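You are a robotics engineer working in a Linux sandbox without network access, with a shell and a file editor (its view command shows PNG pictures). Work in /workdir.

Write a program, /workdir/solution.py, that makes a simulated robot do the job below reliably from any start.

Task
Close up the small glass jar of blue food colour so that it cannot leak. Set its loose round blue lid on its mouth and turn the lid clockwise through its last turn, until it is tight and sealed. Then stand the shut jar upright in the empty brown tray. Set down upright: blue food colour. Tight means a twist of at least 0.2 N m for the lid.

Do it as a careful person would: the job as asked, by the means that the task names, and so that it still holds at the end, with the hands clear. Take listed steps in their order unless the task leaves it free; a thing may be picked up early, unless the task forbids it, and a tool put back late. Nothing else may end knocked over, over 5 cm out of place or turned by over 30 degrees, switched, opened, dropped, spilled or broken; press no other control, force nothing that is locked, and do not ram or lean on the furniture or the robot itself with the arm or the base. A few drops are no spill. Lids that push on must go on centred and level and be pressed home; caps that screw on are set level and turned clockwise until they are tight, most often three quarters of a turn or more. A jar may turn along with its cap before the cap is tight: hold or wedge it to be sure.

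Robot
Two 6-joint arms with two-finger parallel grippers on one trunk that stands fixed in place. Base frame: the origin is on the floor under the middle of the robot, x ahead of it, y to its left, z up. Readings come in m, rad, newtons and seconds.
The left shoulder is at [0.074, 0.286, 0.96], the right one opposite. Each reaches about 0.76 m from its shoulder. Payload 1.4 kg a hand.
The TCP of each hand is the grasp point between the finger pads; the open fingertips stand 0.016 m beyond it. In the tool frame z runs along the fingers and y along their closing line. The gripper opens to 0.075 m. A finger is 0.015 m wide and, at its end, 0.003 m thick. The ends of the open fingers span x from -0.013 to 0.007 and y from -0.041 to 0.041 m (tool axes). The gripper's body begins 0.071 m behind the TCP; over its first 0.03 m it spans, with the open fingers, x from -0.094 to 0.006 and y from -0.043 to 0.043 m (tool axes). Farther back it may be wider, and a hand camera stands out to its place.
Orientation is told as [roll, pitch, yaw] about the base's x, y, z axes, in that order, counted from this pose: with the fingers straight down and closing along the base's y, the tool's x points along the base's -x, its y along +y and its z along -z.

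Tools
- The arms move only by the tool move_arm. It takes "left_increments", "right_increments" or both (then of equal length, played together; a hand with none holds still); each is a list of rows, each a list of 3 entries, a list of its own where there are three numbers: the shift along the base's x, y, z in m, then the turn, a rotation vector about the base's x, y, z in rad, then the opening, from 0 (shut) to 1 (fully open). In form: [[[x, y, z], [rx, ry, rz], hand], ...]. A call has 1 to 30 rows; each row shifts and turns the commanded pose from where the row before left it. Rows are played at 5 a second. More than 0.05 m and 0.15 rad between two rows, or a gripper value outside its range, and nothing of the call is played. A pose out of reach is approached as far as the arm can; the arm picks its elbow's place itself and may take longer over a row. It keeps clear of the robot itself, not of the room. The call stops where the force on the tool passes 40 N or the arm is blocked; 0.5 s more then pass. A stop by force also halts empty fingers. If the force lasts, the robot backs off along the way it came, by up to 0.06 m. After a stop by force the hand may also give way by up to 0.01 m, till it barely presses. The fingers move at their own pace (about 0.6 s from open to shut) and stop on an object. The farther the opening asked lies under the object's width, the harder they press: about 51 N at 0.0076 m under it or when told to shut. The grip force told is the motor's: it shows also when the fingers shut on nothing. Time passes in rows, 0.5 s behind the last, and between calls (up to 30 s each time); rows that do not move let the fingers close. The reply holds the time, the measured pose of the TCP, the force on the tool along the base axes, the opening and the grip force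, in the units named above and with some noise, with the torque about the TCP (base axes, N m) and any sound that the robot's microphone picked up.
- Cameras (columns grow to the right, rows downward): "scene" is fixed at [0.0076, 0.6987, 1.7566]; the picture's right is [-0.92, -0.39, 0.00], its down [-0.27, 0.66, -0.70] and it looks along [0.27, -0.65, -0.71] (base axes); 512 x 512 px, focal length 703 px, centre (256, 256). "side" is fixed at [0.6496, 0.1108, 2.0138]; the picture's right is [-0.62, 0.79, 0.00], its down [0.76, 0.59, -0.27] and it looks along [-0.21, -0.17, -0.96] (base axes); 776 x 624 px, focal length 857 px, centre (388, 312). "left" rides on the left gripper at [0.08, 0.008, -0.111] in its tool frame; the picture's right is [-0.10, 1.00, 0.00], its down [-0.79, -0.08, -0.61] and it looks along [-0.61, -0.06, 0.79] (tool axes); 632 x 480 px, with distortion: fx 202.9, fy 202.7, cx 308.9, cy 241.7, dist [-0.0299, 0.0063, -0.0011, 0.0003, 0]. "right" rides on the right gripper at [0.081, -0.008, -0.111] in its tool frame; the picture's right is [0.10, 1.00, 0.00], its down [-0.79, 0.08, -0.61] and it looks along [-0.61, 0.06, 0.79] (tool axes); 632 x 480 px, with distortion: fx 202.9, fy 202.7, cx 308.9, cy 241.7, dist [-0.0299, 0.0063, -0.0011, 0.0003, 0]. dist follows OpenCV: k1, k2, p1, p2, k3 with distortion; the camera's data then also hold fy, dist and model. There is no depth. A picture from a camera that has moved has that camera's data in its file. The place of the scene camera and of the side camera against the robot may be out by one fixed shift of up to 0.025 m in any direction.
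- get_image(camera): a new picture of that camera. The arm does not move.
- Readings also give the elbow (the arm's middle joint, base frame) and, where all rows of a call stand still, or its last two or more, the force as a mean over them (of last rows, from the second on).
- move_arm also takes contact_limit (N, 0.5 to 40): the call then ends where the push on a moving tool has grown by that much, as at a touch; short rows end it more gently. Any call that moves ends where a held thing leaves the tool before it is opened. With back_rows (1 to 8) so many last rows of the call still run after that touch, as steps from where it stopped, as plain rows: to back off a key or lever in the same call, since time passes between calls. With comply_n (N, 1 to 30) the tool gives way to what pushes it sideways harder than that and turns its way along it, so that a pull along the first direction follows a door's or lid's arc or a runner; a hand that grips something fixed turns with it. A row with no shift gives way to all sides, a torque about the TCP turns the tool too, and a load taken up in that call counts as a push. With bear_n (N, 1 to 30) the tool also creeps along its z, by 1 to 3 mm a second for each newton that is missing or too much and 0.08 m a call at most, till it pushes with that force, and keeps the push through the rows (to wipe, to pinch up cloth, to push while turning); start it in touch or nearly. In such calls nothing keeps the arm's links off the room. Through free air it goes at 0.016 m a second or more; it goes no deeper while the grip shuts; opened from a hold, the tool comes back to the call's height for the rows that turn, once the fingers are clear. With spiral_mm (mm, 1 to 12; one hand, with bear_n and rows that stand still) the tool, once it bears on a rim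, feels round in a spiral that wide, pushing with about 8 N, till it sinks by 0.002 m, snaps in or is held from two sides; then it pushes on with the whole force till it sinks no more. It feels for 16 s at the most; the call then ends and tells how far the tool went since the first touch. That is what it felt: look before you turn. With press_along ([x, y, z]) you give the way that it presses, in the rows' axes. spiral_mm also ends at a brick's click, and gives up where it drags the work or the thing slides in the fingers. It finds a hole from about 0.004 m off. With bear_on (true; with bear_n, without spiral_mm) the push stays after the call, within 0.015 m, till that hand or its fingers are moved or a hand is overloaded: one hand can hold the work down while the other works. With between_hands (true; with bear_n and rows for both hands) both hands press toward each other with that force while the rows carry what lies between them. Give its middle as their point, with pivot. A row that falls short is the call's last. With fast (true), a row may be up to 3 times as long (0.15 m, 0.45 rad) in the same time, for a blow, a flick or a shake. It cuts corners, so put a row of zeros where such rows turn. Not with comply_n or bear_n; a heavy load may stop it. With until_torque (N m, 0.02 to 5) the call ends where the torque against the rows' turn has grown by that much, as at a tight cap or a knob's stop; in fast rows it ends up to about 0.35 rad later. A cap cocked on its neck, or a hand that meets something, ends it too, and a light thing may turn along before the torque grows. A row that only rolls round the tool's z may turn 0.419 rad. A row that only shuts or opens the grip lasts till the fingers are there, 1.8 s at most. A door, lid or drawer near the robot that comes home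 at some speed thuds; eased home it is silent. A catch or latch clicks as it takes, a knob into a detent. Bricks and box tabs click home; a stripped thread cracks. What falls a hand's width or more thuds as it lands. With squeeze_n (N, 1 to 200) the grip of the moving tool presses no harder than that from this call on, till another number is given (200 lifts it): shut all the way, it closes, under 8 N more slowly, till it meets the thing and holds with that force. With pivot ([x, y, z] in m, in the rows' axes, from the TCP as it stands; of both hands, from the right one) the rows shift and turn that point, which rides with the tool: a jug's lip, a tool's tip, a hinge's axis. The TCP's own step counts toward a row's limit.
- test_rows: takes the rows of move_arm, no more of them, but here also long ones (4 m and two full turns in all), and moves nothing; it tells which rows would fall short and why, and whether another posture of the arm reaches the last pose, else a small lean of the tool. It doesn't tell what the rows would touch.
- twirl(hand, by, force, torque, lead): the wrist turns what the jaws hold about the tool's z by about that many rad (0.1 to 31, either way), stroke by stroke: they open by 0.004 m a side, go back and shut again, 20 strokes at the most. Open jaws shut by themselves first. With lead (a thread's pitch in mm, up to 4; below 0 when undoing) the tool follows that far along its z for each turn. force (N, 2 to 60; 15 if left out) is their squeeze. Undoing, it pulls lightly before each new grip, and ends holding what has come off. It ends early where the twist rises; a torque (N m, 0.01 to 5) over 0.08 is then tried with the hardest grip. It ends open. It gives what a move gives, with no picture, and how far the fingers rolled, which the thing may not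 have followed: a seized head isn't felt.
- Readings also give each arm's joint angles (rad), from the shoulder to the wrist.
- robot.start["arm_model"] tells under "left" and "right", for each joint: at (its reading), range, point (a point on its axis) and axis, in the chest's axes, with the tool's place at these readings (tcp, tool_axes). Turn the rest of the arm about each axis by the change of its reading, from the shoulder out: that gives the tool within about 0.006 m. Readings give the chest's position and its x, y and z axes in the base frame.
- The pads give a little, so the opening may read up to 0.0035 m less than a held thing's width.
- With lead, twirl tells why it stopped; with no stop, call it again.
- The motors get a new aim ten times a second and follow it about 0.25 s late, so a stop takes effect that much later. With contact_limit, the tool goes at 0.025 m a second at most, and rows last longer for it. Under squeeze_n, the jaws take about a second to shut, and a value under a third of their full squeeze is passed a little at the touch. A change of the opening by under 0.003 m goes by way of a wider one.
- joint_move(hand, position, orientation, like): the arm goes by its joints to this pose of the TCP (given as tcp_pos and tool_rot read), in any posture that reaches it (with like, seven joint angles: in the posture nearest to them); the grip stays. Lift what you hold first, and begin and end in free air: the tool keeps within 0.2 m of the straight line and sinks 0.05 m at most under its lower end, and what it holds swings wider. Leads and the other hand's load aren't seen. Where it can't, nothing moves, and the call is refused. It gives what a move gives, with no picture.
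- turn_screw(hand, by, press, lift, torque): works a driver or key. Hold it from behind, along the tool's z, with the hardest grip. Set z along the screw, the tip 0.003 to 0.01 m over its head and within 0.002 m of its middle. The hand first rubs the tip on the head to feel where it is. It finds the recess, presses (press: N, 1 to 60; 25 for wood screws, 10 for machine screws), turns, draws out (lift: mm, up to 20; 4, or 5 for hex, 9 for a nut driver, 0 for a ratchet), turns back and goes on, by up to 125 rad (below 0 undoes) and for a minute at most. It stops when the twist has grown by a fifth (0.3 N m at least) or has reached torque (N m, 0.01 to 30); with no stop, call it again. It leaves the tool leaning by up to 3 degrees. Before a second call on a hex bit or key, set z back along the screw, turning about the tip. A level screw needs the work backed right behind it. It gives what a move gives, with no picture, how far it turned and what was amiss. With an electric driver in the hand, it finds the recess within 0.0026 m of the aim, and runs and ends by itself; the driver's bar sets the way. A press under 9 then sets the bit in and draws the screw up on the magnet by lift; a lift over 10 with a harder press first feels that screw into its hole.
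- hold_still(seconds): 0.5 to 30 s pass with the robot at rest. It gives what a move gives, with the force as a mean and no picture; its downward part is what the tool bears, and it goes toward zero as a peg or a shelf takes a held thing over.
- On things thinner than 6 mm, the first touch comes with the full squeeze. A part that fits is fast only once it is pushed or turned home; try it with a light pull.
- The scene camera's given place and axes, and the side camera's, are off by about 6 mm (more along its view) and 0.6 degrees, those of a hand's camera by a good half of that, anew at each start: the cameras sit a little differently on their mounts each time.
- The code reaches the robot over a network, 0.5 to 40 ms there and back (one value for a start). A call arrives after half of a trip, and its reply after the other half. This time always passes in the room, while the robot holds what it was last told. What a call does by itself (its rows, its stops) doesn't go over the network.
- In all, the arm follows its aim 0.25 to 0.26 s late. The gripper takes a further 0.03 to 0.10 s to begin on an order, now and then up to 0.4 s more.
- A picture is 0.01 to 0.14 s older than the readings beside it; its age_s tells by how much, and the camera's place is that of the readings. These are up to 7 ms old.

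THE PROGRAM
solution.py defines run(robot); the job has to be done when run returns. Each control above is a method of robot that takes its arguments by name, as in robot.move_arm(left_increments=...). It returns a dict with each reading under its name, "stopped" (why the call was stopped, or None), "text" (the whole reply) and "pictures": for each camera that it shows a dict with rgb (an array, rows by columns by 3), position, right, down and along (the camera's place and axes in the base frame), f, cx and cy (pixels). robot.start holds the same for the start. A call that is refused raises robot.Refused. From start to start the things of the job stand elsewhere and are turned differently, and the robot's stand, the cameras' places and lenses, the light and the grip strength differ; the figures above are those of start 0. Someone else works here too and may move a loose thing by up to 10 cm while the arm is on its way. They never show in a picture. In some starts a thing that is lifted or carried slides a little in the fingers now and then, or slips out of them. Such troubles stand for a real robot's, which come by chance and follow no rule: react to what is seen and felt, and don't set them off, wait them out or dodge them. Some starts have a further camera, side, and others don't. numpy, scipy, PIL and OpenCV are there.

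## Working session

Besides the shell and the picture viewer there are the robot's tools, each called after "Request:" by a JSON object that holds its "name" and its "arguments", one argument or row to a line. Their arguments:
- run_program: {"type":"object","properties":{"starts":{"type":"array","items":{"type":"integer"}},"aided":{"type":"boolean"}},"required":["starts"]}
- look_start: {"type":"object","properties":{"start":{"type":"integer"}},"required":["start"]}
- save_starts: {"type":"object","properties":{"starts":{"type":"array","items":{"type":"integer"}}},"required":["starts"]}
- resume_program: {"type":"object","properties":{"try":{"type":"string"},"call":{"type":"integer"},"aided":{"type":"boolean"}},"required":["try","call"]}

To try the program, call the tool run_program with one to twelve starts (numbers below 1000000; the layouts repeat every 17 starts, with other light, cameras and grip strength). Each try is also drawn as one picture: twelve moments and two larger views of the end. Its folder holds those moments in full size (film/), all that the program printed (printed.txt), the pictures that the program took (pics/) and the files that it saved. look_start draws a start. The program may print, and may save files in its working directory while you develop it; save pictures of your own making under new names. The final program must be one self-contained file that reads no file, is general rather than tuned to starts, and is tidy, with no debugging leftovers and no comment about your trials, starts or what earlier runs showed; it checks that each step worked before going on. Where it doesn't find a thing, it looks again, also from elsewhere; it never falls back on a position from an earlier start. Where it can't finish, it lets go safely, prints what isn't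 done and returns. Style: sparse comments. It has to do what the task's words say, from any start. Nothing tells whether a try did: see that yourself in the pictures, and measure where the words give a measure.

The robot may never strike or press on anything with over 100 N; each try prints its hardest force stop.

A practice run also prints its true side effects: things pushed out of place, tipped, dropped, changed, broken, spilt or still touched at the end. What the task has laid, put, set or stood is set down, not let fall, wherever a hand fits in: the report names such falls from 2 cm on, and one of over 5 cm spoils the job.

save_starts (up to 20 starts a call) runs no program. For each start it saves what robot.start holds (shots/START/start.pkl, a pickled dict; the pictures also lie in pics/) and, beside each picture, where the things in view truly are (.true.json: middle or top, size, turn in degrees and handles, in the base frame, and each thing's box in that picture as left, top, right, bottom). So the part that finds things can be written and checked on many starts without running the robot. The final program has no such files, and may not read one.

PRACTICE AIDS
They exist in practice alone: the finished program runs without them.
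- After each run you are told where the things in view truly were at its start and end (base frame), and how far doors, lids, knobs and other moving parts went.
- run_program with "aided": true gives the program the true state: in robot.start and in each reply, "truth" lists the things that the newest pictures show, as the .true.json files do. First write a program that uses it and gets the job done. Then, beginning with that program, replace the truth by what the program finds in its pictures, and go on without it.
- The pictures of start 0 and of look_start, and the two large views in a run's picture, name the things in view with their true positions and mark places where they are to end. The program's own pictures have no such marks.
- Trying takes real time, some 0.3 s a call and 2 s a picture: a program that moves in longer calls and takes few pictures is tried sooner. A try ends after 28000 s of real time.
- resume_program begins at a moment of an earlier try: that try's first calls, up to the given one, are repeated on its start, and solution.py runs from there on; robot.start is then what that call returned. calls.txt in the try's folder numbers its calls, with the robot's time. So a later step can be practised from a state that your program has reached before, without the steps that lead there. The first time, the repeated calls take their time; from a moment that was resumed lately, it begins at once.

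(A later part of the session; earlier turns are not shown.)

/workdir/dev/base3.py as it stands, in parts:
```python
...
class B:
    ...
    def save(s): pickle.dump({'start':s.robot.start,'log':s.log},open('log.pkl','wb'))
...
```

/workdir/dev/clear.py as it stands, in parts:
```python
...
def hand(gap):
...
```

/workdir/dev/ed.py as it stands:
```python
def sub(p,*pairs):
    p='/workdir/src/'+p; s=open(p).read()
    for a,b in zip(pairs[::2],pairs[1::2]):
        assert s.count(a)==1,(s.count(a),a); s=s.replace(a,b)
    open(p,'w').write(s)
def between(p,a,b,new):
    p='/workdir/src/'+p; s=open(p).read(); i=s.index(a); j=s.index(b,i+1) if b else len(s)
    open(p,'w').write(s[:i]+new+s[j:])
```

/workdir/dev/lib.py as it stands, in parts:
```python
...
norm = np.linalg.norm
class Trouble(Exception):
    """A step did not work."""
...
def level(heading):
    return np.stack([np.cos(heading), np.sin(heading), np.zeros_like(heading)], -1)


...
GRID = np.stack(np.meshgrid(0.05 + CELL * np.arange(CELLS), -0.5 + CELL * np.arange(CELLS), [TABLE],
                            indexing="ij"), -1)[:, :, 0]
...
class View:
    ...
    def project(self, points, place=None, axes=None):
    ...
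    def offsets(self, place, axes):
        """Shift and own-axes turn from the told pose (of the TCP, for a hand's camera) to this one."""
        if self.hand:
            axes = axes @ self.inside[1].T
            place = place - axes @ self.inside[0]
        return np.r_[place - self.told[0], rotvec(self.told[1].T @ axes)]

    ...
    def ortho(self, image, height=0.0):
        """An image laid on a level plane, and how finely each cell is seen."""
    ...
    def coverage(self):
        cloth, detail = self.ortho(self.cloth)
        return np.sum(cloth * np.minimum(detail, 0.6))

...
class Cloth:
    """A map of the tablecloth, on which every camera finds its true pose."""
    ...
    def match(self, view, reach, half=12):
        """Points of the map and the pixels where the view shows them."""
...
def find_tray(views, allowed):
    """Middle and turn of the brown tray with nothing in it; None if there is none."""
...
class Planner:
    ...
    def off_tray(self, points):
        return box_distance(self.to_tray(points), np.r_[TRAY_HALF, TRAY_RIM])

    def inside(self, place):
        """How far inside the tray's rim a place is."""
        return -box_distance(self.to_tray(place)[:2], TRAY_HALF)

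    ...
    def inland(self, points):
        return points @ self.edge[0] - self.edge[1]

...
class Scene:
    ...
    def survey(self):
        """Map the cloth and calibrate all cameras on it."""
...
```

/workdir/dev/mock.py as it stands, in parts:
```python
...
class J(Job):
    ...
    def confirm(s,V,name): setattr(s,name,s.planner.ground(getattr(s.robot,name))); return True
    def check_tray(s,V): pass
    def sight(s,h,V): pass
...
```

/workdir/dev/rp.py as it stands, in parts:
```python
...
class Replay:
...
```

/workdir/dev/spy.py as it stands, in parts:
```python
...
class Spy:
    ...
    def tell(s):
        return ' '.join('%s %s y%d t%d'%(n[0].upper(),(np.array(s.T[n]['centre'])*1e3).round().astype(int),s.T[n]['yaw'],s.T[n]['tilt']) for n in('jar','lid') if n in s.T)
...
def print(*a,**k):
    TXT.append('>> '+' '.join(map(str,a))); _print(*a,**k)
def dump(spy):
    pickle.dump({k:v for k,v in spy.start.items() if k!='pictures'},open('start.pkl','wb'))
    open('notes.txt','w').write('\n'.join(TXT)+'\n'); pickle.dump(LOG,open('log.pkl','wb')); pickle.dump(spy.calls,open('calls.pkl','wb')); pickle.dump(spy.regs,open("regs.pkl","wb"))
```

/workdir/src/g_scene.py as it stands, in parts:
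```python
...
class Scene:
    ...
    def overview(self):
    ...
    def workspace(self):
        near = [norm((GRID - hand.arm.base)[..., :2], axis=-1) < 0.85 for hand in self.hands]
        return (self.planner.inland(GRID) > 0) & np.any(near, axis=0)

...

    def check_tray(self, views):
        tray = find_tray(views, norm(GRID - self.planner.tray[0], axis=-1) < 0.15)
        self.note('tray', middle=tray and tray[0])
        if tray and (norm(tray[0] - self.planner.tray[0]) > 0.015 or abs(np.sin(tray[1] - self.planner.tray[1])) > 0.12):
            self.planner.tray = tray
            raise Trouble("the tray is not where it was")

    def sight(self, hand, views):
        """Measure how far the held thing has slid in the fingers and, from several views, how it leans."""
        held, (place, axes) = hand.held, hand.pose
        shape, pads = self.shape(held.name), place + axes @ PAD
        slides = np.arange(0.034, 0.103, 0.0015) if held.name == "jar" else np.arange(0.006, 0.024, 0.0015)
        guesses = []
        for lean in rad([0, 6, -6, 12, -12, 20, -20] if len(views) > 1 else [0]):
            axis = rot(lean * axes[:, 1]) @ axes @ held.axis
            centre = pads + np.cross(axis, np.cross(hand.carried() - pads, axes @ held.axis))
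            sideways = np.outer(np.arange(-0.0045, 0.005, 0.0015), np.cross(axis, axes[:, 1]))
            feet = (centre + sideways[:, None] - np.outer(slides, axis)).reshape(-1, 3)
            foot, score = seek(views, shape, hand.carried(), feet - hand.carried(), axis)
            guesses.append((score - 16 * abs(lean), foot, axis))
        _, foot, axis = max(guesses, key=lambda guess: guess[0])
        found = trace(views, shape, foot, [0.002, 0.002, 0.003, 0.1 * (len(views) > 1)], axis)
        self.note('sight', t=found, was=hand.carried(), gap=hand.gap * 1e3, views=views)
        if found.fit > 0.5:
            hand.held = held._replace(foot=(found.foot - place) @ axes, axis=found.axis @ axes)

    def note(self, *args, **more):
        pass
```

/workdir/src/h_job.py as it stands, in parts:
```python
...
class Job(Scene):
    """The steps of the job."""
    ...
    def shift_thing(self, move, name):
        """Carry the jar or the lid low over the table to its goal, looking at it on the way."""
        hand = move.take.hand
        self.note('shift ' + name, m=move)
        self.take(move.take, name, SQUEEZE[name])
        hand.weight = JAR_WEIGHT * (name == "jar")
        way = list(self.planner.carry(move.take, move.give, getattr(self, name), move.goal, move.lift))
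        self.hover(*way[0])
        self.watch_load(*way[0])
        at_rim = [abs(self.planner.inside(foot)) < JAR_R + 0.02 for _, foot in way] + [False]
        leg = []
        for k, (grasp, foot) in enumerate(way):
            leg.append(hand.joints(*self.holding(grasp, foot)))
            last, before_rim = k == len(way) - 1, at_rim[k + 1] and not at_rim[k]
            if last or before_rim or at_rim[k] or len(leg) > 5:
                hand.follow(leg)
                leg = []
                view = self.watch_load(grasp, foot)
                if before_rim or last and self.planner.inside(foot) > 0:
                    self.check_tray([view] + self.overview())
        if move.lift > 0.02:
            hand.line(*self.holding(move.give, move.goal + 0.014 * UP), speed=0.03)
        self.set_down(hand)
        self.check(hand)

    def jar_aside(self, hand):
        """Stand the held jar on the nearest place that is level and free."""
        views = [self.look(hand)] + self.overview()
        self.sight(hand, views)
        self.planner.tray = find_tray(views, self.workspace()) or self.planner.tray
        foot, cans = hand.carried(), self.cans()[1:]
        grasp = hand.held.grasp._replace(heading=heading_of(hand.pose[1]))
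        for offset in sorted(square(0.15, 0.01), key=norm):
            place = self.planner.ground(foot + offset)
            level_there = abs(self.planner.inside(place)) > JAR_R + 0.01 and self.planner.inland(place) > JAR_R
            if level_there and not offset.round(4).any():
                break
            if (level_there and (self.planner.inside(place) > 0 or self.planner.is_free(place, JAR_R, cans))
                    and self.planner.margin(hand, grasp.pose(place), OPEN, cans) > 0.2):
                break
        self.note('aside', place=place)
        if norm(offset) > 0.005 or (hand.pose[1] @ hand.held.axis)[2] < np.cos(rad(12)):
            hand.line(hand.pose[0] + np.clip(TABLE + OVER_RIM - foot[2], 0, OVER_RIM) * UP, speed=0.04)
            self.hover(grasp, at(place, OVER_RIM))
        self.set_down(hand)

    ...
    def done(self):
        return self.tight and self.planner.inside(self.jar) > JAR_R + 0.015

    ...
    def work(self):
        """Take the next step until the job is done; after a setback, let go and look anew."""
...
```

View /tmp/ev_024_start30.png

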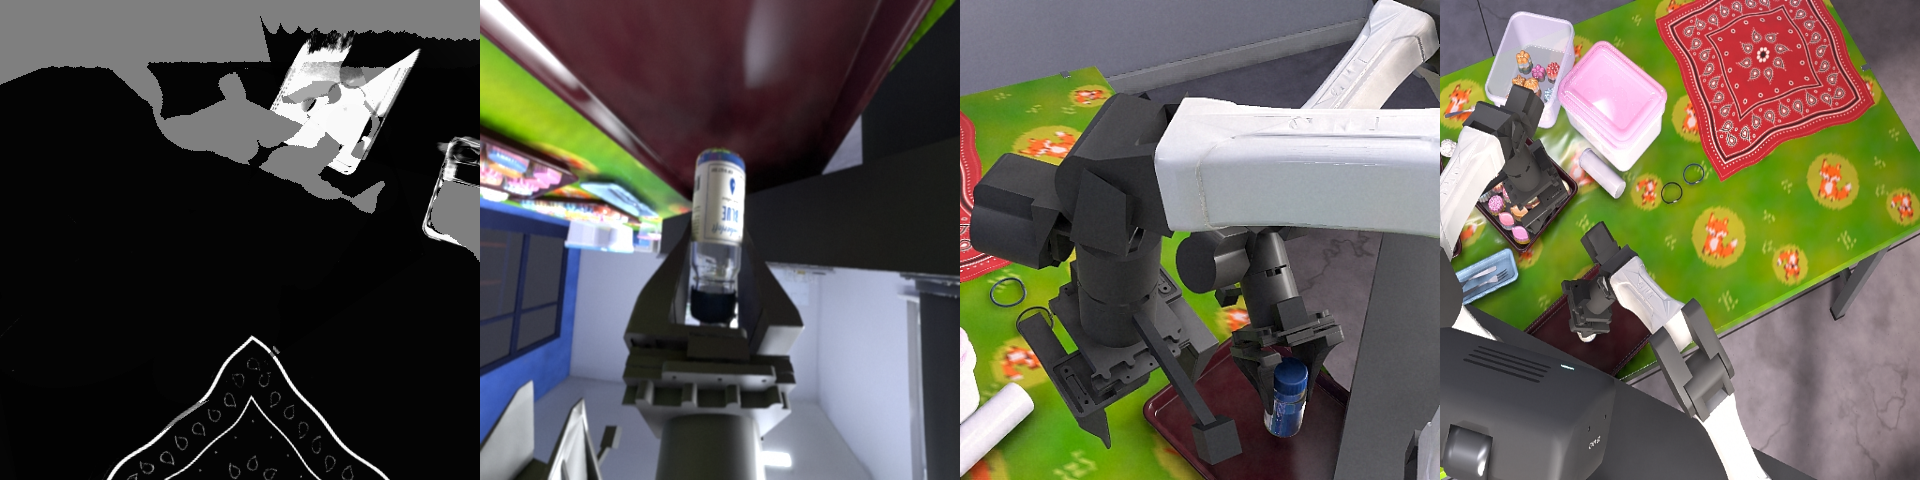

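```bash
cd /workdir/dev; cat > e.py <<'EOF'
from ed import *
between('g_scene.py',"    def check_tray(self, views):","    def sight(",
'''    def tray_has_moved(self, views):
        """Follow the tray; as it may be half hidden, its old place is favoured."""
        middle, turn = self.planner.tray
        away = norm(GRID - middle, axis=-1)
        tray = find_tray(views, (away < 0.15) * np.where(away < 0.008, 1.3, 1))
        self.note('tray', middle=tray and tray[0])
        if tray is None or norm(tray[0] - middle) < 0.015 and abs(np.sin(tray[1] - turn)) < 0.12:
            return False
        self.planner.tray = tray
        return True

''')
sub('h_job.py','''                if before_rim or last and self.planner.inside(foot) > 0:
                    self.check_tray([view] + self.overview())
''','''                if (before_rim or last and self.planner.inside(foot) > 0) and self.tray_has_moved([view] + self.overview()):
                    raise Trouble("the tray is not where it was")
''',"        self.planner.tray = find_tray(views, self.workspace()) or self.planner.tray\n","        self.tray_has_moved(views)\n")
EOF
python3 e.py; sed -i 's/def check_tray(s,V): pass/def tray_has_moved(s,V): return False/' mock.py
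cat > r4.py <<'EOF'
class Stale(Job):
    def advance(s):
        carrier=any(h.held for h in s.hands)
        stage='seat' if carrier else 'fetch' if not s.capped else 'tighten' if not s.tight else 'stand'
        for k,(st,name) in enumerate(s.tricks):
            if st==stage:
                del s.tricks[k]; P=s.planner
                for _ in range(300):
                    d=level(s.g.uniform(0,6.3))*s.g.uniform(.025,.1)
                    a,b,c=s.jar+d*(name=='jar'),None if s.lid is None else s.lid+d*(name=='lid'),(P.tray[0]+d*(name=='tray'),P.tray[1])
                    old=P.tray; P.tray=c
                    ok=all(P.inland(p)>.03 and P.off_tray(p)>.03 for p in(a,b) if p is not None) and (b is None or norm(a-b)>.06) and P.inland(c[0])>.08
                    P.tray=old
                    if ok: break
                s.jar,s.lid,P.tray=a,b,c; print('STALE',stage,name,(d*1e3).round()); break
        Job.advance(s)
def run(robot):
    spy=Spy(robot); g=np.random.default_rng(int(robot.start['pictures']['scene']['rgb'].sum()))
    if g.random()<.6:
        spy.start={**robot.start,'pictures':{k:v for k,v in robot.start['pictures'].items() if k!='side'}}; print('NO SIDE')
    j=Stale(spy); j.g=g; A=[('fetch','lid'),('fetch','jar'),('seat','jar'),('tighten','jar'),('stand','jar'),('stand','tray')]
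    j.tricks=[A[k] for k in g.permutation(6)[:2]]
    try:
        j.work(); print('DONE' if j.done() else 'FAILED',spy.t,spy.n,'turned %.0f'%np.degrees(j.turned),spy.tell())
    except Exception as e:
        print('CRASH',repr(e),traceback.format_exc()[-600:])
    dump(spy)
EOF
sh mk.sh dev/r4.py; cd /workdir/dev; OMP_NUM_THREADS=1 timeout 550 python3 mock.py base | cut -c1-12 | tr '\n' ' '; cp -r /workdir/src /workdir/src_024
```

```text
0 ok 3s seat 1 ok 2s seat 2 ok 3s seat 3 ok 2s seat 4 ok 2s seat 5 ok 2s seat 6 ok 2s seat 7 ok 3s seat 8 ok 2s seat 9 ok 2s seat 10 ok 1s sea 11 ok 2s sea 12 ok 3s sea 13 ok 2s sea 14 ok 6s sea 15 ok 3s sea 16 ok 2s sea 
```

Request:
{"name": "run_program", "arguments": {
  "starts": [35,36,37,38,39,40,41,43,46,49],
  "aided": true
}}

```text
start 35: the program ran to its end; ended at 369 s after 380 calls; force stops 0; side effects: none; picture: runs/025_start35/film.png
truly, at the start (base frame, m): blue food colour jar middle [0.465, 0.071, 0.81], turned -33.0 degrees; rack tray top [0.336, 0.244, 0.763], turned -136.0 degrees; spare tray middle [0.336, 0.244, 0.768], turned -136.0 degrees; leaf jelly middle [0.465, 0.485, 0.773]; leaf jelly middle [0.43, 0.501, 0.773]; leaf jelly middle [0.5, 0.478, 0.773]; leaf jelly middle [0.533, 0.463, 0.773]; dessert fork middle [0.298, 0.536, 0.767], turned -43.0 degrees; leaf jelly middle [0.568, 0.454, 0.773]; tall cup middle [0.634, 0.364, 0.783], turned 156.0 degrees; leaf jelly middle [0.475, 0.527, 0.773]; fork tray middle [0.298, 0.552, 0.768], turned -44.0 degrees; lid middle [0.622, -0.071, 0.769], turned -45.0 degrees; leaf jelly middle [0.445, 0.549, 0.773]; leaf jelly middle [0.51, 0.521, 0.773]; leaf jelly middle [0.546, 0.504, 0.773]
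truly, at the end (base frame, m): blue food colour jar middle [0.344, 0.24, 0.813], turned -61.0 degrees; rack tray top [0.337, 0.243, 0.763], turned -136.0 degrees; lid middle [0.344, 0.24, 0.857], turned 37.0 degrees; spare tray middle [0.337, 0.243, 0.768], turned -136.0 degrees; leaf jelly middle [0.43, 0.501, 0.773]; leaf jelly middle [0.465, 0.485, 0.773]; dessert fork middle [0.298, 0.536, 0.767], turned -43.0 degrees; leaf jelly middle [0.5, 0.478, 0.773]; fork tray middle [0.298, 0.552, 0.768], turned -44.0 degrees; leaf jelly middle [0.533, 0.463, 0.773]; leaf jelly middle [0.475, 0.527, 0.773]; leaf jelly middle [0.445, 0.549, 0.773]; dessert fork middle [0.297, 0.569, 0.767], turned 137.0 degrees; leaf jelly middle [0.51, 0.521, 0.773]; leaf jelly middle [0.568, 0.454, 0.773]; leaf jelly middle [0.546, 0.504, 0.773]
STALE fetch lid [ 1. 68.  0.]
Looking again, as the lid is not where it was.
STALE tighten jar [ 97. -17.   0.]
Looking again, as the jar is not where it was.
DONE 368.4 380 turned 272 J [344 240 813] y-61 t0 L [344 240 857] y37 t0

start 36: the program ran to its end; ended at 369 s after 361 calls; force stops 0; side effects: none; picture: runs/025_start36/film.png
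truly, at the start (base frame, m): blue food colour jar middle [0.588, -0.049, 0.81], turned -137.0 degrees; rack tray top [0.42, 0.143, 0.763], turned -64.0 degrees; spare tray middle [0.42, 0.143, 0.768], turned -64.0 degrees; lid middle [0.658, -0.106, 0.769], turned -45.0 degrees; dessert fork middle [0.334, 0.501, 0.767], turned -43.0 degrees; leaf jelly middle [0.465, 0.465, 0.773]; leaf jelly middle [0.5, 0.45, 0.773]; fork tray middle [0.333, 0.517, 0.768], turned -44.0 degrees; leaf jelly middle [0.536, 0.443, 0.773]; leaf jelly middle [0.569, 0.428, 0.773]; dessert fork middle [0.333, 0.534, 0.767], turned 137.0 degrees; hair tie crimp middle [0.689, 0.13, 0.762], turned -45.0 degrees
truly, at the end (base frame, m): blue food colour jar middle [0.421, 0.144, 0.813], turned -113.0 degrees; rack tray top [0.42, 0.143, 0.763], turned -64.0 degrees; lid middle [0.421, 0.144, 0.857], turned 27.0 degrees; dessert fork middle [0.334, 0.501, 0.767], turned -43.0 degrees; leaf jelly middle [0.465, 0.465, 0.773]; fork tray middle [0.333, 0.517, 0.768], turned -44.0 degrees; leaf jelly middle [0.5, 0.45, 0.773]; spare tray middle [0.42, 0.143, 0.768], turned -64.0 degrees; dessert fork middle [0.333, 0.534, 0.767], turned 137.0 degrees; leaf jelly middle [0.536, 0.443, 0.773]; leaf jelly middle [0.481, 0.513, 0.773]; leaf jelly middle [0.51, 0.491, 0.773]; leaf jelly middle [0.569, 0.428, 0.773]; leaf jelly middle [0.545, 0.486, 0.773]; blossom jelly middle [0.503, 0.558, 0.771]; leaf jelly middle [0.603, 0.419, 0.773]
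NO SIDE
STALE seat jar [53.  1.  0.]
Looking again, as the jar is not where it was.
STALE stand jar [47. 17.  0.]
Looking again, as the jar is not where it was.
DONE 369.0 361 turned 273 J [421 144 813] y-113 t0 L [421 144 857] y27 t0

start 37: the program ran to its end; ended at 393 s after 395 calls; force stops 0; side effects: none; picture: runs/025_start37/film.png
truly, at the start (base frame, m): blue food colour jar middle [0.579, -0.084, 0.81], turned 128.0 degrees; rack tray top [0.39, 0.113, 0.763], turned 51.0 degrees; spare tray middle [0.39, 0.113, 0.768], turned 51.0 degrees; lid middle [0.552, -0.141, 0.769], turned -45.0 degrees; hair tie crimp middle [0.583, 0.095, 0.762], turned -45.0 degrees; hair tie middle [0.599, 0.111, 0.762]; tall cup middle [0.563, 0.293, 0.783], turned 156.0 degrees; leaf jelly middle [0.394, 0.414, 0.773]; leaf jelly middle [0.359, 0.43, 0.773]; leaf jelly middle [0.43, 0.408, 0.773]; leaf jelly middle [0.463, 0.393, 0.773]
truly, at the end (base frame, m): blue food colour jar middle [0.393, 0.117, 0.813], turned 156.0 degrees; rack tray top [0.39, 0.113, 0.763], turned 51.0 degrees; leaf jelly middle [0.359, 0.43, 0.773]; leaf jelly middle [0.394, 0.414, 0.773]; leaf jelly middle [0.43, 0.408, 0.773]; lid middle [0.393, 0.117, 0.857], turned -5.0 degrees; leaf jelly middle [0.404, 0.456, 0.773]; leaf jelly middle [0.463, 0.393, 0.773]; leaf jelly middle [0.375, 0.478, 0.773]; leaf jelly middle [0.439, 0.451, 0.773]; dessert fork middle [0.228, 0.465, 0.767], turned -43.0 degrees; leaf jelly middle [0.497, 0.384, 0.773]; leaf jelly middle [0.475, 0.434, 0.773]; fork tray middle [0.227, 0.482, 0.768], turned -44.0 degrees; blossom jelly middle [0.396, 0.523, 0.771]; dessert fork middle [0.226, 0.498, 0.767], turned 137.0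 degrees
NO SIDE
STALE seat jar [85. 24.  0.]
Looking again, as the jar is not where it was.
STALE tighten jar [-68.  39.   0.]
Looking again, as the jar is not where it was.
DONE 392.7 395 turned 272 J [393 117 813] y156 t0 L [393 117 857] y-5 t0

start 38: the program ran to its end; ended at 349 s after 343 calls; force stops 0; side effects: none; picture: runs/025_start38/film.png
truly, at the start (base frame, m): blue food colour jar middle [0.552, -0.165, 0.81], turned -92.0 degrees; rack tray top [0.32, 0.11, 0.763], turned -124.0 degrees; spare tray middle [0.32, 0.11, 0.768], turned -124.0 degrees; lid middle [0.622, -0.212, 0.769], turned -45.0 degrees; leaf jelly middle [0.43, 0.359, 0.773]; leaf jelly middle [0.465, 0.344, 0.773]; dessert fork middle [0.298, 0.395, 0.767], turned -43.0 degrees; leaf jelly middle [0.5, 0.337, 0.773]; fork tray middle [0.298, 0.411, 0.768], turned -44.0 degrees; leaf jelly middle [0.533, 0.322, 0.773]; hair tie middle [0.67, 0.04, 0.762]; tall cup middle [0.634, 0.222, 0.783], turned 156.0 degrees
truly, at the end (base frame, m): blue food colour jar middle [0.321, 0.112, 0.813], turned -58.0 degrees; rack tray top [0.32, 0.11, 0.763], turned -124.0 degrees; dessert fork middle [0.298, 0.395, 0.767], turned -43.0 degrees; fork tray middle [0.298, 0.411, 0.768], turned -44.0 degrees; leaf jelly middle [0.43, 0.359, 0.773]; dessert fork middle [0.297, 0.427, 0.767], turned 137.0 degrees; lid middle [0.321, 0.112, 0.857], turned 87.0 degrees; leaf jelly middle [0.465, 0.344, 0.773]; leaf jelly middle [0.445, 0.407, 0.773]; leaf jelly middle [0.475, 0.385, 0.773]; leaf jelly middle [0.5, 0.337, 0.773]; blossom jelly middle [0.467, 0.452, 0.771]; leaf jelly middle [0.51, 0.38, 0.773]; rose jelly middle [0.336, 0.522, 0.773]; leaf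 jelly middle [0.533, 0.322, 0.773]; blossom jelly middle [0.508, 0.433, 0.771]
NO SIDE
STALE fetch lid [-7. 80.  0.]
Looking again, as the lid is not where it was.
STALE seat jar [83. 53.  0.]
Looking again, as the jar is not where it was.
DONE 348.8 343 turned 280 J [321 112 813] y-58 t0 L [321 112 857] y87 t0

start 39: the program ran to its end; ended at 241 s after 217 calls; force stops 0; side effects: none; picture: runs/025_start39/film.png
truly, at the start (base frame, m): blue food colour jar middle [0.562, 0.106, 0.81], turned 147.0 degrees; rack tray top [0.345, 0.191, 0.763], turned 53.0 degrees; spare tray middle [0.345, 0.191, 0.768], turned 53.0 degrees; lid middle [0.658, -0.106, 0.769], turned -45.0 degrees; dessert fork middle [0.334, 0.501, 0.767], turned -43.0 degrees; leaf jelly middle [0.465, 0.466, 0.773]; leaf jelly middle [0.5, 0.45, 0.773]; fork tray middle [0.333, 0.517, 0.768], turned -44.0 degrees; leaf jelly middle [0.536, 0.443, 0.773]; dessert fork middle [0.332, 0.534, 0.767], turned 137.0 degrees
truly, at the end (base frame, m): blue food colour jar middle [0.562, 0.106, 0.81], turned 147.0 degrees; rack tray top [0.345, 0.191, 0.763], turned 53.0 degrees; spare tray middle [0.345, 0.191, 0.768], turned 53.0 degrees; dessert fork middle [0.334, 0.501, 0.767], turned -43.0 degrees; leaf jelly middle [0.465, 0.466, 0.773]; fork tray middle [0.333, 0.517, 0.768], turned -44.0 degrees; leaf jelly middle [0.5, 0.45, 0.773]; dessert fork middle [0.332, 0.534, 0.767], turned 137.0 degrees; leaf jelly middle [0.536, 0.443, 0.773]; leaf jelly middle [0.481, 0.514, 0.773]; leaf jelly middle [0.51, 0.492, 0.773]; leaf jelly middle [0.569, 0.428, 0.773]; leaf jelly middle [0.545, 0.486, 0.773]; blossom jelly middle [0.503, 0.559, 0.771]; leaf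 jelly middle [0.603, 0.419, 0.773]; leaf jelly middle [0.581, 0.469, 0.773]
NO SIDE
Looking again, as the jar is not where it was.
Looking again, as the jar is not where it was.
Looking again, as the jar is not where it was.
Looking again, as the jar, its lid or the tray is not to be seen.
Looking again, as the jar, its lid or the tray is not to be seen.
Looking again, as the jar, its lid or the tray is not to be seen.
Looking again, as the jar, its lid or the tray is not to be seen.
Looking again, as the jar, its lid or the tray is not to be seen.
Not done: setting the lid on the jar, turning the lid tight, standing the jar in the tray.
FAILED 240.9 217 turned 0 J [562 106 810] y147 t0 L [ 658 -106  769] y-45 t0

start 40: the program ran to its end; ended at 358 s after 350 calls; force stops 0; side effects: none; picture: runs/025_start40/film.png
truly, at the start (base frame, m): blue food colour jar middle [0.532, -0.077, 0.81], turned -24.0 degrees; rack tray top [0.288, 0.164, 0.763], turned 35.0 degrees; spare tray middle [0.288, 0.164, 0.768], turned 35.0 degrees; leaf jelly middle [0.465, 0.395, 0.773]; dessert fork middle [0.334, 0.43, 0.767], turned -43.0 degrees; leaf jelly middle [0.5, 0.379, 0.773]; leaf jelly middle [0.536, 0.373, 0.773]; fork tray middle [0.333, 0.446, 0.768], turned -44.0 degrees; leaf jelly middle [0.569, 0.357, 0.773]; lid middle [0.658, -0.177, 0.769], turned -45.0 degrees; dessert fork middle [0.333, 0.463, 0.767], turned 137.0 degrees; leaf jelly middle [0.51, 0.421, 0.773]; tall cup middle [0.669, 0.258, 0.783], turned 156.0 degrees; leaf jelly middle [0.603, 0.349, 0.773]; leaf jelly middle [0.481, 0.443, 0.773]; leaf jelly middle [0.545, 0.416, 0.773]
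truly, at the end (base frame, m): blue food colour jar middle [0.288, 0.168, 0.813], turned 8.0 degrees; rack tray top [0.288, 0.164, 0.763], turned 35.0 degrees; lid middle [0.288, 0.168, 0.857], turned 91.0 degrees; dessert fork middle [0.334, 0.43, 0.767], turned -43.0 degrees; fork tray middle [0.333, 0.446, 0.768], turned -44.0 degrees; dessert fork middle [0.333, 0.463, 0.767], turned 137.0 degrees; leaf jelly middle [0.465, 0.395, 0.773]; spare tray middle [0.288, 0.164, 0.768], turned 35.0 degrees; leaf jelly middle [0.5, 0.379, 0.773]; leaf jelly middle [0.481, 0.443, 0.773]; leaf jelly middle [0.51, 0.421, 0.773]; leaf jelly middle [0.536, 0.373, 0.773]; rose jelly middle [0.371, 0.558, 0.773]; leaf jelly middle [0.545, 0.416, 0.773]; blossom jelly middle [0.503, 0.488, 0.771]; leaf jelly middle [0.569, 0.357, 0.773]
NO SIDE
STALE seat jar [-6. 88.  0.]
Looking again, as the jar is not where it was.
STALE tighten jar [53.  0.  0.]
Looking again, as the jar is not where it was.
DONE 357.5 350 turned 276 J [288 168 813] y8 t0 L [288 168 857] y91 t0

start 41: the program ran to its end; ended at 410 s after 393 calls; force stops 0; side effects: none; picture: runs/025_start41/film.png
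truly, at the start (base frame, m): blue food colour jar middle [0.631, -0.083, 0.81], turned -102.0 degrees; rack tray top [0.301, 0.135, 0.763], turned -38.0 degrees; spare tray middle [0.301, 0.135, 0.768], turned -38.0 degrees; lid middle [0.552, -0.141, 0.769], turned -45.0 degrees; hair tie middle [0.599, 0.111, 0.762]; tall cup middle [0.563, 0.293, 0.783], turned 156.0 degrees; leaf jelly middle [0.394, 0.414, 0.773]; leaf jelly middle [0.43, 0.408, 0.773]; leaf jelly middle [0.463, 0.393, 0.773]; leaf jelly middle [0.359, 0.43, 0.773]; leaf jelly middle [0.497, 0.384, 0.773]; leaf jelly middle [0.404, 0.456, 0.773]; cup lid middle [0.582, 0.352, 0.785], turned 156.0 degrees; leaf jelly middle [0.475, 0.433, 0.773]; leaf jelly middle [0.439, 0.451, 0.773]; hair tie middle [0.665, 0.073, 0.762]
truly, at the end (base frame, m): blue food colour jar middle [0.327, 0.072, 0.813], turned -30.0 degrees; rack tray top [0.301, 0.135, 0.763], turned -38.0 degrees; lid middle [0.327, 0.072, 0.857], turned 120.0 degrees; spare tray middle [0.301, 0.135, 0.768], turned -38.0 degrees; leaf jelly middle [0.359, 0.43, 0.773]; leaf jelly middle [0.394, 0.414, 0.773]; leaf jelly middle [0.43, 0.408, 0.773]; leaf jelly middle [0.404, 0.456, 0.773]; leaf jelly middle [0.463, 0.393, 0.773]; leaf jelly middle [0.375, 0.478, 0.773]; leaf jelly middle [0.439, 0.451, 0.773]; dessert fork middle [0.228, 0.465, 0.767], turned -43.0 degrees; leaf jelly middle [0.497, 0.384, 0.773]; leaf jelly middle [0.475, 0.433, 0.773]; hair tie crimp middle [0.583, 0.095, 0.762], turned -45.0 degrees; fork tray middle [0.227, 0.482, 0.768], turned -44.0 degrees
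NO SIDE
STALE fetch lid [-23. -85.   0.]
Looking again, as the lid is not where it was.
STALE stand tray [-71.  57.   0.]
Looking again, as the tray is not where it was.
DONE 410.3 393 turned 274 J [327  72 813] y-30 t0 L [327  72 857] y120 t0

start 43: the program ran to its end; ended at 365 s after 384 calls; force stops 0; side effects: none; picture: runs/025_start43/film.png
truly, at the start (base frame, m): blue food colour jar middle [0.448, -0.031, 0.81], turned 155.0 degrees; rack tray top [0.2, 0.227, 0.763], turned 40.0 degrees; spare tray middle [0.2, 0.227, 0.768], turned 40.0 degrees; lid middle [0.552, -0.141, 0.769], turned -45.0 degrees; hair tie middle [0.599, 0.111, 0.762]; tall cup middle [0.563, 0.293, 0.783], turned 156.0 degrees; leaf jelly middle [0.394, 0.414, 0.773]; leaf jelly middle [0.463, 0.393, 0.773]; leaf jelly middle [0.43, 0.408, 0.773]; leaf jelly middle [0.359, 0.43, 0.773]; leaf jelly middle [0.497, 0.384, 0.773]; cup lid middle [0.582, 0.352, 0.785], turned 156.0 degrees; leaf jelly middle [0.404, 0.456, 0.773]; hair tie middle [0.665, 0.073, 0.762]; leaf jelly middle [0.475, 0.433, 0.773]; leaf jelly middle [0.439, 0.451, 0.773]
truly, at the end (base frame, m): blue food colour jar middle [0.239, 0.228, 0.813], turned -121.0 degrees; rack tray top [0.2, 0.227, 0.763], turned 40.0 degrees; lid middle [0.239, 0.228, 0.857], turned 146.0 degrees; leaf jelly middle [0.359, 0.43, 0.773]; leaf jelly middle [0.394, 0.414, 0.773]; leaf jelly middle [0.43, 0.408, 0.773]; leaf jelly middle [0.404, 0.456, 0.773]; leaf jelly middle [0.463, 0.393, 0.773]; leaf jelly middle [0.375, 0.478, 0.773]; leaf jelly middle [0.439, 0.451, 0.773]; spare tray middle [0.2, 0.227, 0.768], turned 40.0 degrees; dessert fork middle [0.228, 0.465, 0.767],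 turned -43.0 degrees; leaf jelly middle [0.497, 0.384, 0.773]; leaf jelly middle [0.475, 0.433, 0.773]; fork tray middle [0.227, 0.482, 0.768], turned -44.0 degrees; blossom jelly middle [0.397, 0.523, 0.771]
STALE fetch jar [68. -0.  0.]
Looking again, as the jar is not where it was.
STALE stand jar [ 25. -23.   0.]
Looking again, as the jar is not where it was.
DONE 364.5 384 turned 270 J [239 228 813] y-121 t0 L [239 228 857] y146 t0

start 46: the program ran to its end; ended at 386 s after 411 calls; force stops 0; side effects: none; picture: runs/025_start46/film.png
truly, at the start (base frame, m): blue food colour jar middle [0.514, -0.232, 0.81], turned 141.0 degrees; rack tray top [0.358, 0.159, 0.763], turned 39.0 degrees; spare tray middle [0.358, 0.159, 0.768], turned 39.0 degrees; lid middle [0.587, -0.177, 0.769], turned -45.0 degrees; hair tie crimp middle [0.618, 0.06, 0.762], turned -45.0 degrees; hair tie middle [0.634, 0.076, 0.762]; leaf jelly middle [0.429, 0.379, 0.773]; leaf jelly middle [0.394, 0.395, 0.773]; tall cup middle [0.598, 0.258, 0.783], turned 156.0 degrees
truly, at the end (base frame, m): blue food colour jar middle [0.364, 0.167, 0.813], turned -171.0 degrees; rack tray top [0.358, 0.159, 0.763], turned 39.0 degrees; lid middle [0.364, 0.167, 0.857], turned 101.0 degrees; leaf jelly middle [0.394, 0.395, 0.773]; leaf jelly middle [0.429, 0.379, 0.773]; dessert fork middle [0.263, 0.43, 0.767], turned -43.0 degrees; leaf jelly middle [0.41, 0.443, 0.773]; fork tray middle [0.262, 0.446, 0.768], turned -44.0 degrees; leaf jelly middle [0.465, 0.373, 0.773]; leaf jelly middle [0.44, 0.421, 0.773]; dessert fork middle [0.262, 0.463, 0.767], turned 137.0 degrees; leaf jelly middle [0.474, 0.416, 0.773]; leaf jelly middle [0.498,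 0.357, 0.773]; spare tray middle [0.358, 0.159, 0.768], turned 39.0 degrees; blossom jelly middle [0.432, 0.488, 0.771]; leaf jelly middle [0.511, 0.398, 0.773]
STALE stand tray [ 41. -51.   0.]
Looking again, as the tray is not where it was.
STALE stand jar [-14.  48.   0.]
Looking again, as the jar is not where it was.
DONE 386.0 411 turned 272 J [364 167 813] y-171 t0 L [364 167 857] y101 t0

start 49: the program ran to its end; ended at 450 s after 439 calls; force stops 0; side effects: none; picture: runs/025_start49/film.png
truly, at the start (base frame, m): blue food colour jar middle [0.712, 0.031, 0.81], turned 155.0 degrees; rack tray top [0.431, 0.147, 0.763], turned 131.0 degrees; spare tray middle [0.431, 0.147, 0.768], turned 131.0 degrees; lid middle [0.622, -0.07, 0.769], turned -45.0 degrees; hair tie middle [0.67, 0.182, 0.762]; tall cup middle [0.634, 0.364, 0.783], turned 156.0 degrees; leaf jelly middle [0.465, 0.485, 0.773]; leaf jelly middle [0.43, 0.501, 0.773]
truly, at the end (base frame, m): blue food colour jar middle [0.433, 0.149, 0.813], turned -144.0 degrees; rack tray top [0.431, 0.147, 0.763], turned 131.0 degrees; lid middle [0.433, 0.149, 0.857], turned 36.0 degrees; leaf jelly middle [0.43, 0.501, 0.773]; leaf jelly middle [0.465, 0.485, 0.773]; spare tray middle [0.431, 0.147, 0.768], turned 131.0 degrees; dessert fork middle [0.298, 0.536, 0.767], turned -43.0 degrees; leaf jelly middle [0.5, 0.479, 0.773]; fork tray middle [0.298, 0.553, 0.768], turned -44.0 degrees; leaf jelly middle [0.533, 0.464, 0.773]; leaf jelly middle [0.475, 0.527, 0.773]; leaf jelly middle [0.445, 0.549, 0.773]; dessert fork middle [0.297, 0.569, 0.767], turned 137.0 degrees; leaf jelly middle [0.51, 0.522, 0.773]; leaf jelly middle [0.567, 0.455, 0.773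]; leaf jelly middle [0.546, 0.504, 0.773]
NO SIDE
STALE fetch lid [-11. -31.   0.]
Looking again, as the lid is not where it was.
STALE seat jar [73.  9.  0.]
Looking again, as the jar is not where it was.
Looking again, as the jar has slipped in the fingers.
Looking again, as the jar has slipped in the fingers.
DONE 449.6 439 turned 271 J [433 149 813] y-144 t0 L [433 149 857] y36 t0
```

```bash
cd /workdir; cut -c1-150 runs/025_start39/notes.txt | head -50; ls runs/025_start39/pics | grep png | head -40 | tr '\n' ' '
```

```text
>> NO SIDE
30 #26 tray middle=[326. 192. 760.] | J [562 106 810] y147 t0 L [ 658 -106  769] y-45 t0
30 #26 find j foot=[546. 108. 760.] worth=0.14 score=0.24 | J [562 106 810] y147 t0 L [ 658 -106  769] y-45 t0
30 #26 lid_on t=[550.9 105.9 844.2] ax[-6.1 -1.9] f0.63 like=0.16 | J [562 106 810] y147 t0 L [ 658 -106  769] y-45 t0
30 #26 find l foot=[ 646. -108.  760.] worth=0.31 score=0.30 | J [562 106 810] y147 t0 L [ 658 -106  769] y-45 t0
30 #26 seating m=(0.82 r+18/42 r+40/42 [546. 108. 860.] 0.12) | J [562 106 810] y147 t0 L [ 658 -106  769] y-45 t0
39 #32 confirm jar foot=[557. 119. 760.] worth=-0.15 n=2 | J [562 106 810] y147 t0 L [ 658 -106  769] y-45 t0
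>> Looking again, as the jar is not where it was.
44 #39 tray middle=[336. 198. 760.] | J [562 106 810] y147 t0 L [ 658 -106  769] y-45 t0
44 #39 find j foot=[486. 449. 760.] worth=0.08 score=0.26 | J [562 106 810] y147 t0 L [ 658 -106  769] y-45 t0
44 #39 lid_on t=[494.  454.6 855.2] ax[ 0.8 -2.5] f0.55 like=0.19 | J [562 106 810] y147 t0 L [ 658 -106  769] y-45 t0
44 #39 find l foot=[ 668. -104.  760.] worth=0.41 score=0.61 | J [562 106 810] y147 t0 L [ 658 -106  769] y-45 t0
44 #39 find l foot=[661. -95. 760.] worth=0.09 score=0.23 | J [562 106 810] y147 t0 L [ 658 -106  769] y-45 t0
50 #41 seating m=(0 None None None None) | J [562 106 810] y147 t0 L [ 658 -106  769] y-45 t0
50 #41 shift jar m=(0.59 l+19/48 l-37/48 [454.   6. 760.] 0.03) | J [562 106 810] y147 t0 L [ 658 -106  769] y-45 t0
57 #47 confirm jar foot=[482. 449. 760.] worth=0.01 n=1 | J [562 106 810] y147 t0 L [ 658 -106  769] y-45 t0
62 #52 confirm jar foot=[497. 462. 760.] worth=0.03 n=1 | J [562 106 810] y147 t0 L [ 658 -106  769] y-45 t0
62 #53 confirm jar foot=[497. 462. 760.] worth=0.03 n=1 | J [562 106 810] y147 t0 L [ 658 -106  769] y-45 t0
>> Looking again, as the jar is not where it was.
66 #60 tray middle=[326. 192. 760.] | J [562 106 810] y147 t0 L [ 658 -106  769] y-45 t0
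66 #60 find j foot=[545. 108. 760.] worth=0.11 score=0.25 | J [562 106 810] y147 t0 L [ 658 -106  769] y-45 t0
66 #60 lid_on t=[550.5 105.4 844. ] ax[-6.2 -2.3] f0.71 like=0.16 | J [562 106 810] y147 t0 L [ 658 -106  769] y-45 t0
66 #60 find l foot=[646. -91. 760.] worth=0.21 score=0.47 | J [562 106 810] y147 t0 L [ 658 -106  769] y-45 t0
66 #60 find l foot=[648. -88. 760.] worth=0.20 score=0.18 | J [562 106 810] y147 t0 L [ 658 -106  769] y-45 t0
72 #62 seating m=(0.82 r+20/42 r+40/42 [545. 108. 860.] 0.12) | J [562 106 810] y147 t0 L [ 658 -106  769] y-45 t0
77 #68 confirm jar foot=[559. 121. 760.] worth=-0.03 n=2 | J [562 106 810] y147 t0 L [ 658 -106  769] y-45 t0
>> Looking again, as the jar is not where it was.
82 #75 tray middle=[334. 196. 760.] | J [562 106 810] y147 t0 L [ 658 -106  769] y-45 t0
97 #88 tray middle=[336. 186. 760.] | J [562 106 810] y147 t0 L [ 658 -106  769] y-45 t0
97 #88 find j foot=[558. 107. 760.] worth=-0.09 score=0.53 | J [562 106 810] y147 t0 L [ 658 -106  769] y-45 t0
97 #88 find j foot=[549. 107. 760.] worth=0.00 score=0.37 | J [562 106 810] y147 t0 L [ 658 -106  769] y-45 t0
97 #88 lid_on t=[556.7 102.  846.6] ax[ 0.1 -3.4] f0.49 like=0.00 | J [562 106 810] y147 t0 L [ 658 -106  769] y-45 t0
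97 #88 find l foot=[ 669. -104.  760.] worth=0.03 score=0.57 | J [562 106 810] y147 t0 L [ 658 -106  769] y-45 t0
97 #88 find l foot=[685. -95. 760.] worth=0.08 score=0.36 | J [562 106 810] y147 t0 L [ 658 -106  769] y-45 t0
97 #88 find l foot=[672. -89. 760.] worth=0.04 score=0.31 | J [562 106 810] y147 t0 L [ 658 -106  769] y-45 t0
110 #99 tray middle=[342. 182. 760.] | J [562 106 810] y147 t0 L [ 658 -106  769] y-45 t0
110 #99 find j foot=[558. 106. 760.] worth=-0.03 score=0.57 | J [562 106 810] y147 t0 L [ 658 -106  769] y-45 t0
>> Looking again, as the jar, its lid or the tray is not to be seen.
116 #106 tray middle=[336. 194. 760.] | J [562 106 810] y147 t0 L [ 658 -106  769] y-45 t0
116 #106 find j foot=[576. 104. 760.] worth=0.07 score=0.25 | J [562 106 810] y147 t0 L [ 658 -106  769] y-45 t0
116 #106 find j foot=[486. 449. 760.] worth=0.02 score=0.23 | J [562 106 810] y147 t0 L [ 658 -106  769] y-45 t0
116 #106 lid_on t=[576.1  98.8 843.2] ax[0.3 0.9] f0.58 like=-0.00 | J [562 106 810] y147 t0 L [ 658 -106  769] y-45 t0
116 #106 find l foot=[651. -88. 760.] worth=0.04 score=0.35 | J [562 106 810] y147 t0 L [ 658 -106  769] y-45 t0
128 #117 tray middle=[336. 186. 760.] | J [562 106 810] y147 t0 L [ 658 -106  769] y-45 t0
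128 #117 find j foot=[565. 113. 760.] worth=-0.05 score=0.58 | J [562 106 810] y147 t0 L [ 658 -106  769] y-45 t0
128 #117 find j foot=[549. 107. 760.] worth=0.03 score=0.38 | J [562 106 810] y147 t0 L [ 658 -106  769] y-45 t0
128 #117 find j foot=[569. 110. 760.] worth=0.02 score=0.25 | J [562 106 810] y147 t0 L [ 658 -106  769] y-45 t0
128 #117 lid_on t=[556.  104.7 845.5] ax[-5.   2.5] f0.52 like=0.00 | J [562 106 810] y147 t0 L [ 658 -106  769] y-45 t0
141 #128 tray middle=[342. 182. 760.] | J [562 106 810] y147 t0 L [ 658 -106  769] y-45 t0
141 #128 find j foot=[565. 113. 760.] worth=-0.01 score=0.60 | J [562 106 810] y147 t0 L [ 658 -106  769] y-45 t0
000_left.png 000_right.png 000_scene.png 000_side.png 001_scene.png 003_right.png 005_left.png 009_scene.png 011_right.png 014_right.png 018_right.png 022_left.png 025_left.png 029_left.png 036_right.png 037_scene.png 041_right.png 043_left.png 044_scene.png 053_left.png 054_scene.png 059_left.png 060_scene.png 064_right.png 066_left.png 067_scene.png 076_right.png 077_scene.png 081_right.png 083_left.png 084_scene.png 091_right.png 095_right.png 099_scene.png 104_left.png 108_left.png 112_scene.png 116_right.png 119_left.png 120_scene.png 
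```

```bash
cd /workdir/dev; cat > t31.py <<'EOF'
from rp import *
import lib
from lib import *
np.set_printoptions(suppress=True,precision=1,linewidth=200)
R=Replay(sys.argv[1]); 
if len(sys.argv)>2: R.start['pictures'].pop('side')
j=Job(R)
oi=Cloth.__init__; ALL=[]
def init(s,views):
    ALL.extend(views); oi(s,views)
Cloth.__init__=init
osr=Cloth.search
def se(s,v):
    p=v.place.copy(); A=v.axes.copy(); r=osr(s,v); print('search',ALL.index(v),r,len(s.views),v.offsets(v.place,v.axes)[:3]*1e3,np.degrees(v.offsets(v.place,v.axes)[3:])); return r
Cloth.search=se
V=j.survey()
print([ALL.index(v) for v in V],'cover',[int(v.coverage()) for v in ALL])
for v in V:
    f,px=j.cloth.match(v,4); e=norm(v.project(GRID[tuple(j.cloth.marks[f].T)])-px,axis=1); o=v.offsets(v.place,v.axes)
    print(ALL.index(v),v.hand and v.hand.name,len(f),'%.2f'%np.median(e),o[:3]*1e3,np.degrees(o[3:]))
print([np.degrees(h.zero) for h in j.hands],[h.mount*1e3 for h in j.hands])
top=np.hstack([cv2.resize(v.rgb,(280,240)) for v in ALL]); bot=np.hstack([cv2.resize(v.ortho(v.rgb)[0]*(v.ortho(v.rgb)[1]>0)[...,None],(280,280)) for v in ALL])
Image.fromarray(np.vstack([top,bot])).save('/tmp/a.png')
EOF
python3 t31.py 025_start39 x
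```

```text
search 1 False 1 [-0.  0.  0.] [ 0.  0. -0.]
search 2 False 1 [ 0.  0. -0.] [0. 0. 0.]
search 3 False 1 [-0. -0. -0.] [-0.  0.  0.]
search 4 False 1 [0. 0. 0.] [-0. -0.  0.]
search 5 False 1 [-0.  0.  0.] [0. 0. 0.]
search 6 False 1 [ 0.  0. -0.] [ 0.  0. -0.]
search 1 False 1 [-0.  0.  0.] [ 0.  0. -0.]
search 2 False 1 [ 0.  0. -0.] [0. 0. 0.]
search 3 False 1 [-0. -0. -0.] [-0.  0.  0.]
search 4 False 1 [0. 0. 0.] [-0. -0.  0.]
search 5 False 1 [-0.  0.  0.] [0. 0. 0.]
search 6 False 1 [ 0.  0. -0.] [ 0.  0. -0.]
[0] cover [14796, 15345, 31933, 36510, 18053, 23693, 24149]
0 None 20 0.02 [0. 0. 0.] [0. 0. 0.]
[array([0., 0., 0., 0., 0., 0.]), array([0., 0., 0., 0., 0., 0.])] [array([ 3.4,  0.1, -7.4]), array([ 1.4, -1.4,  2. ])]
```

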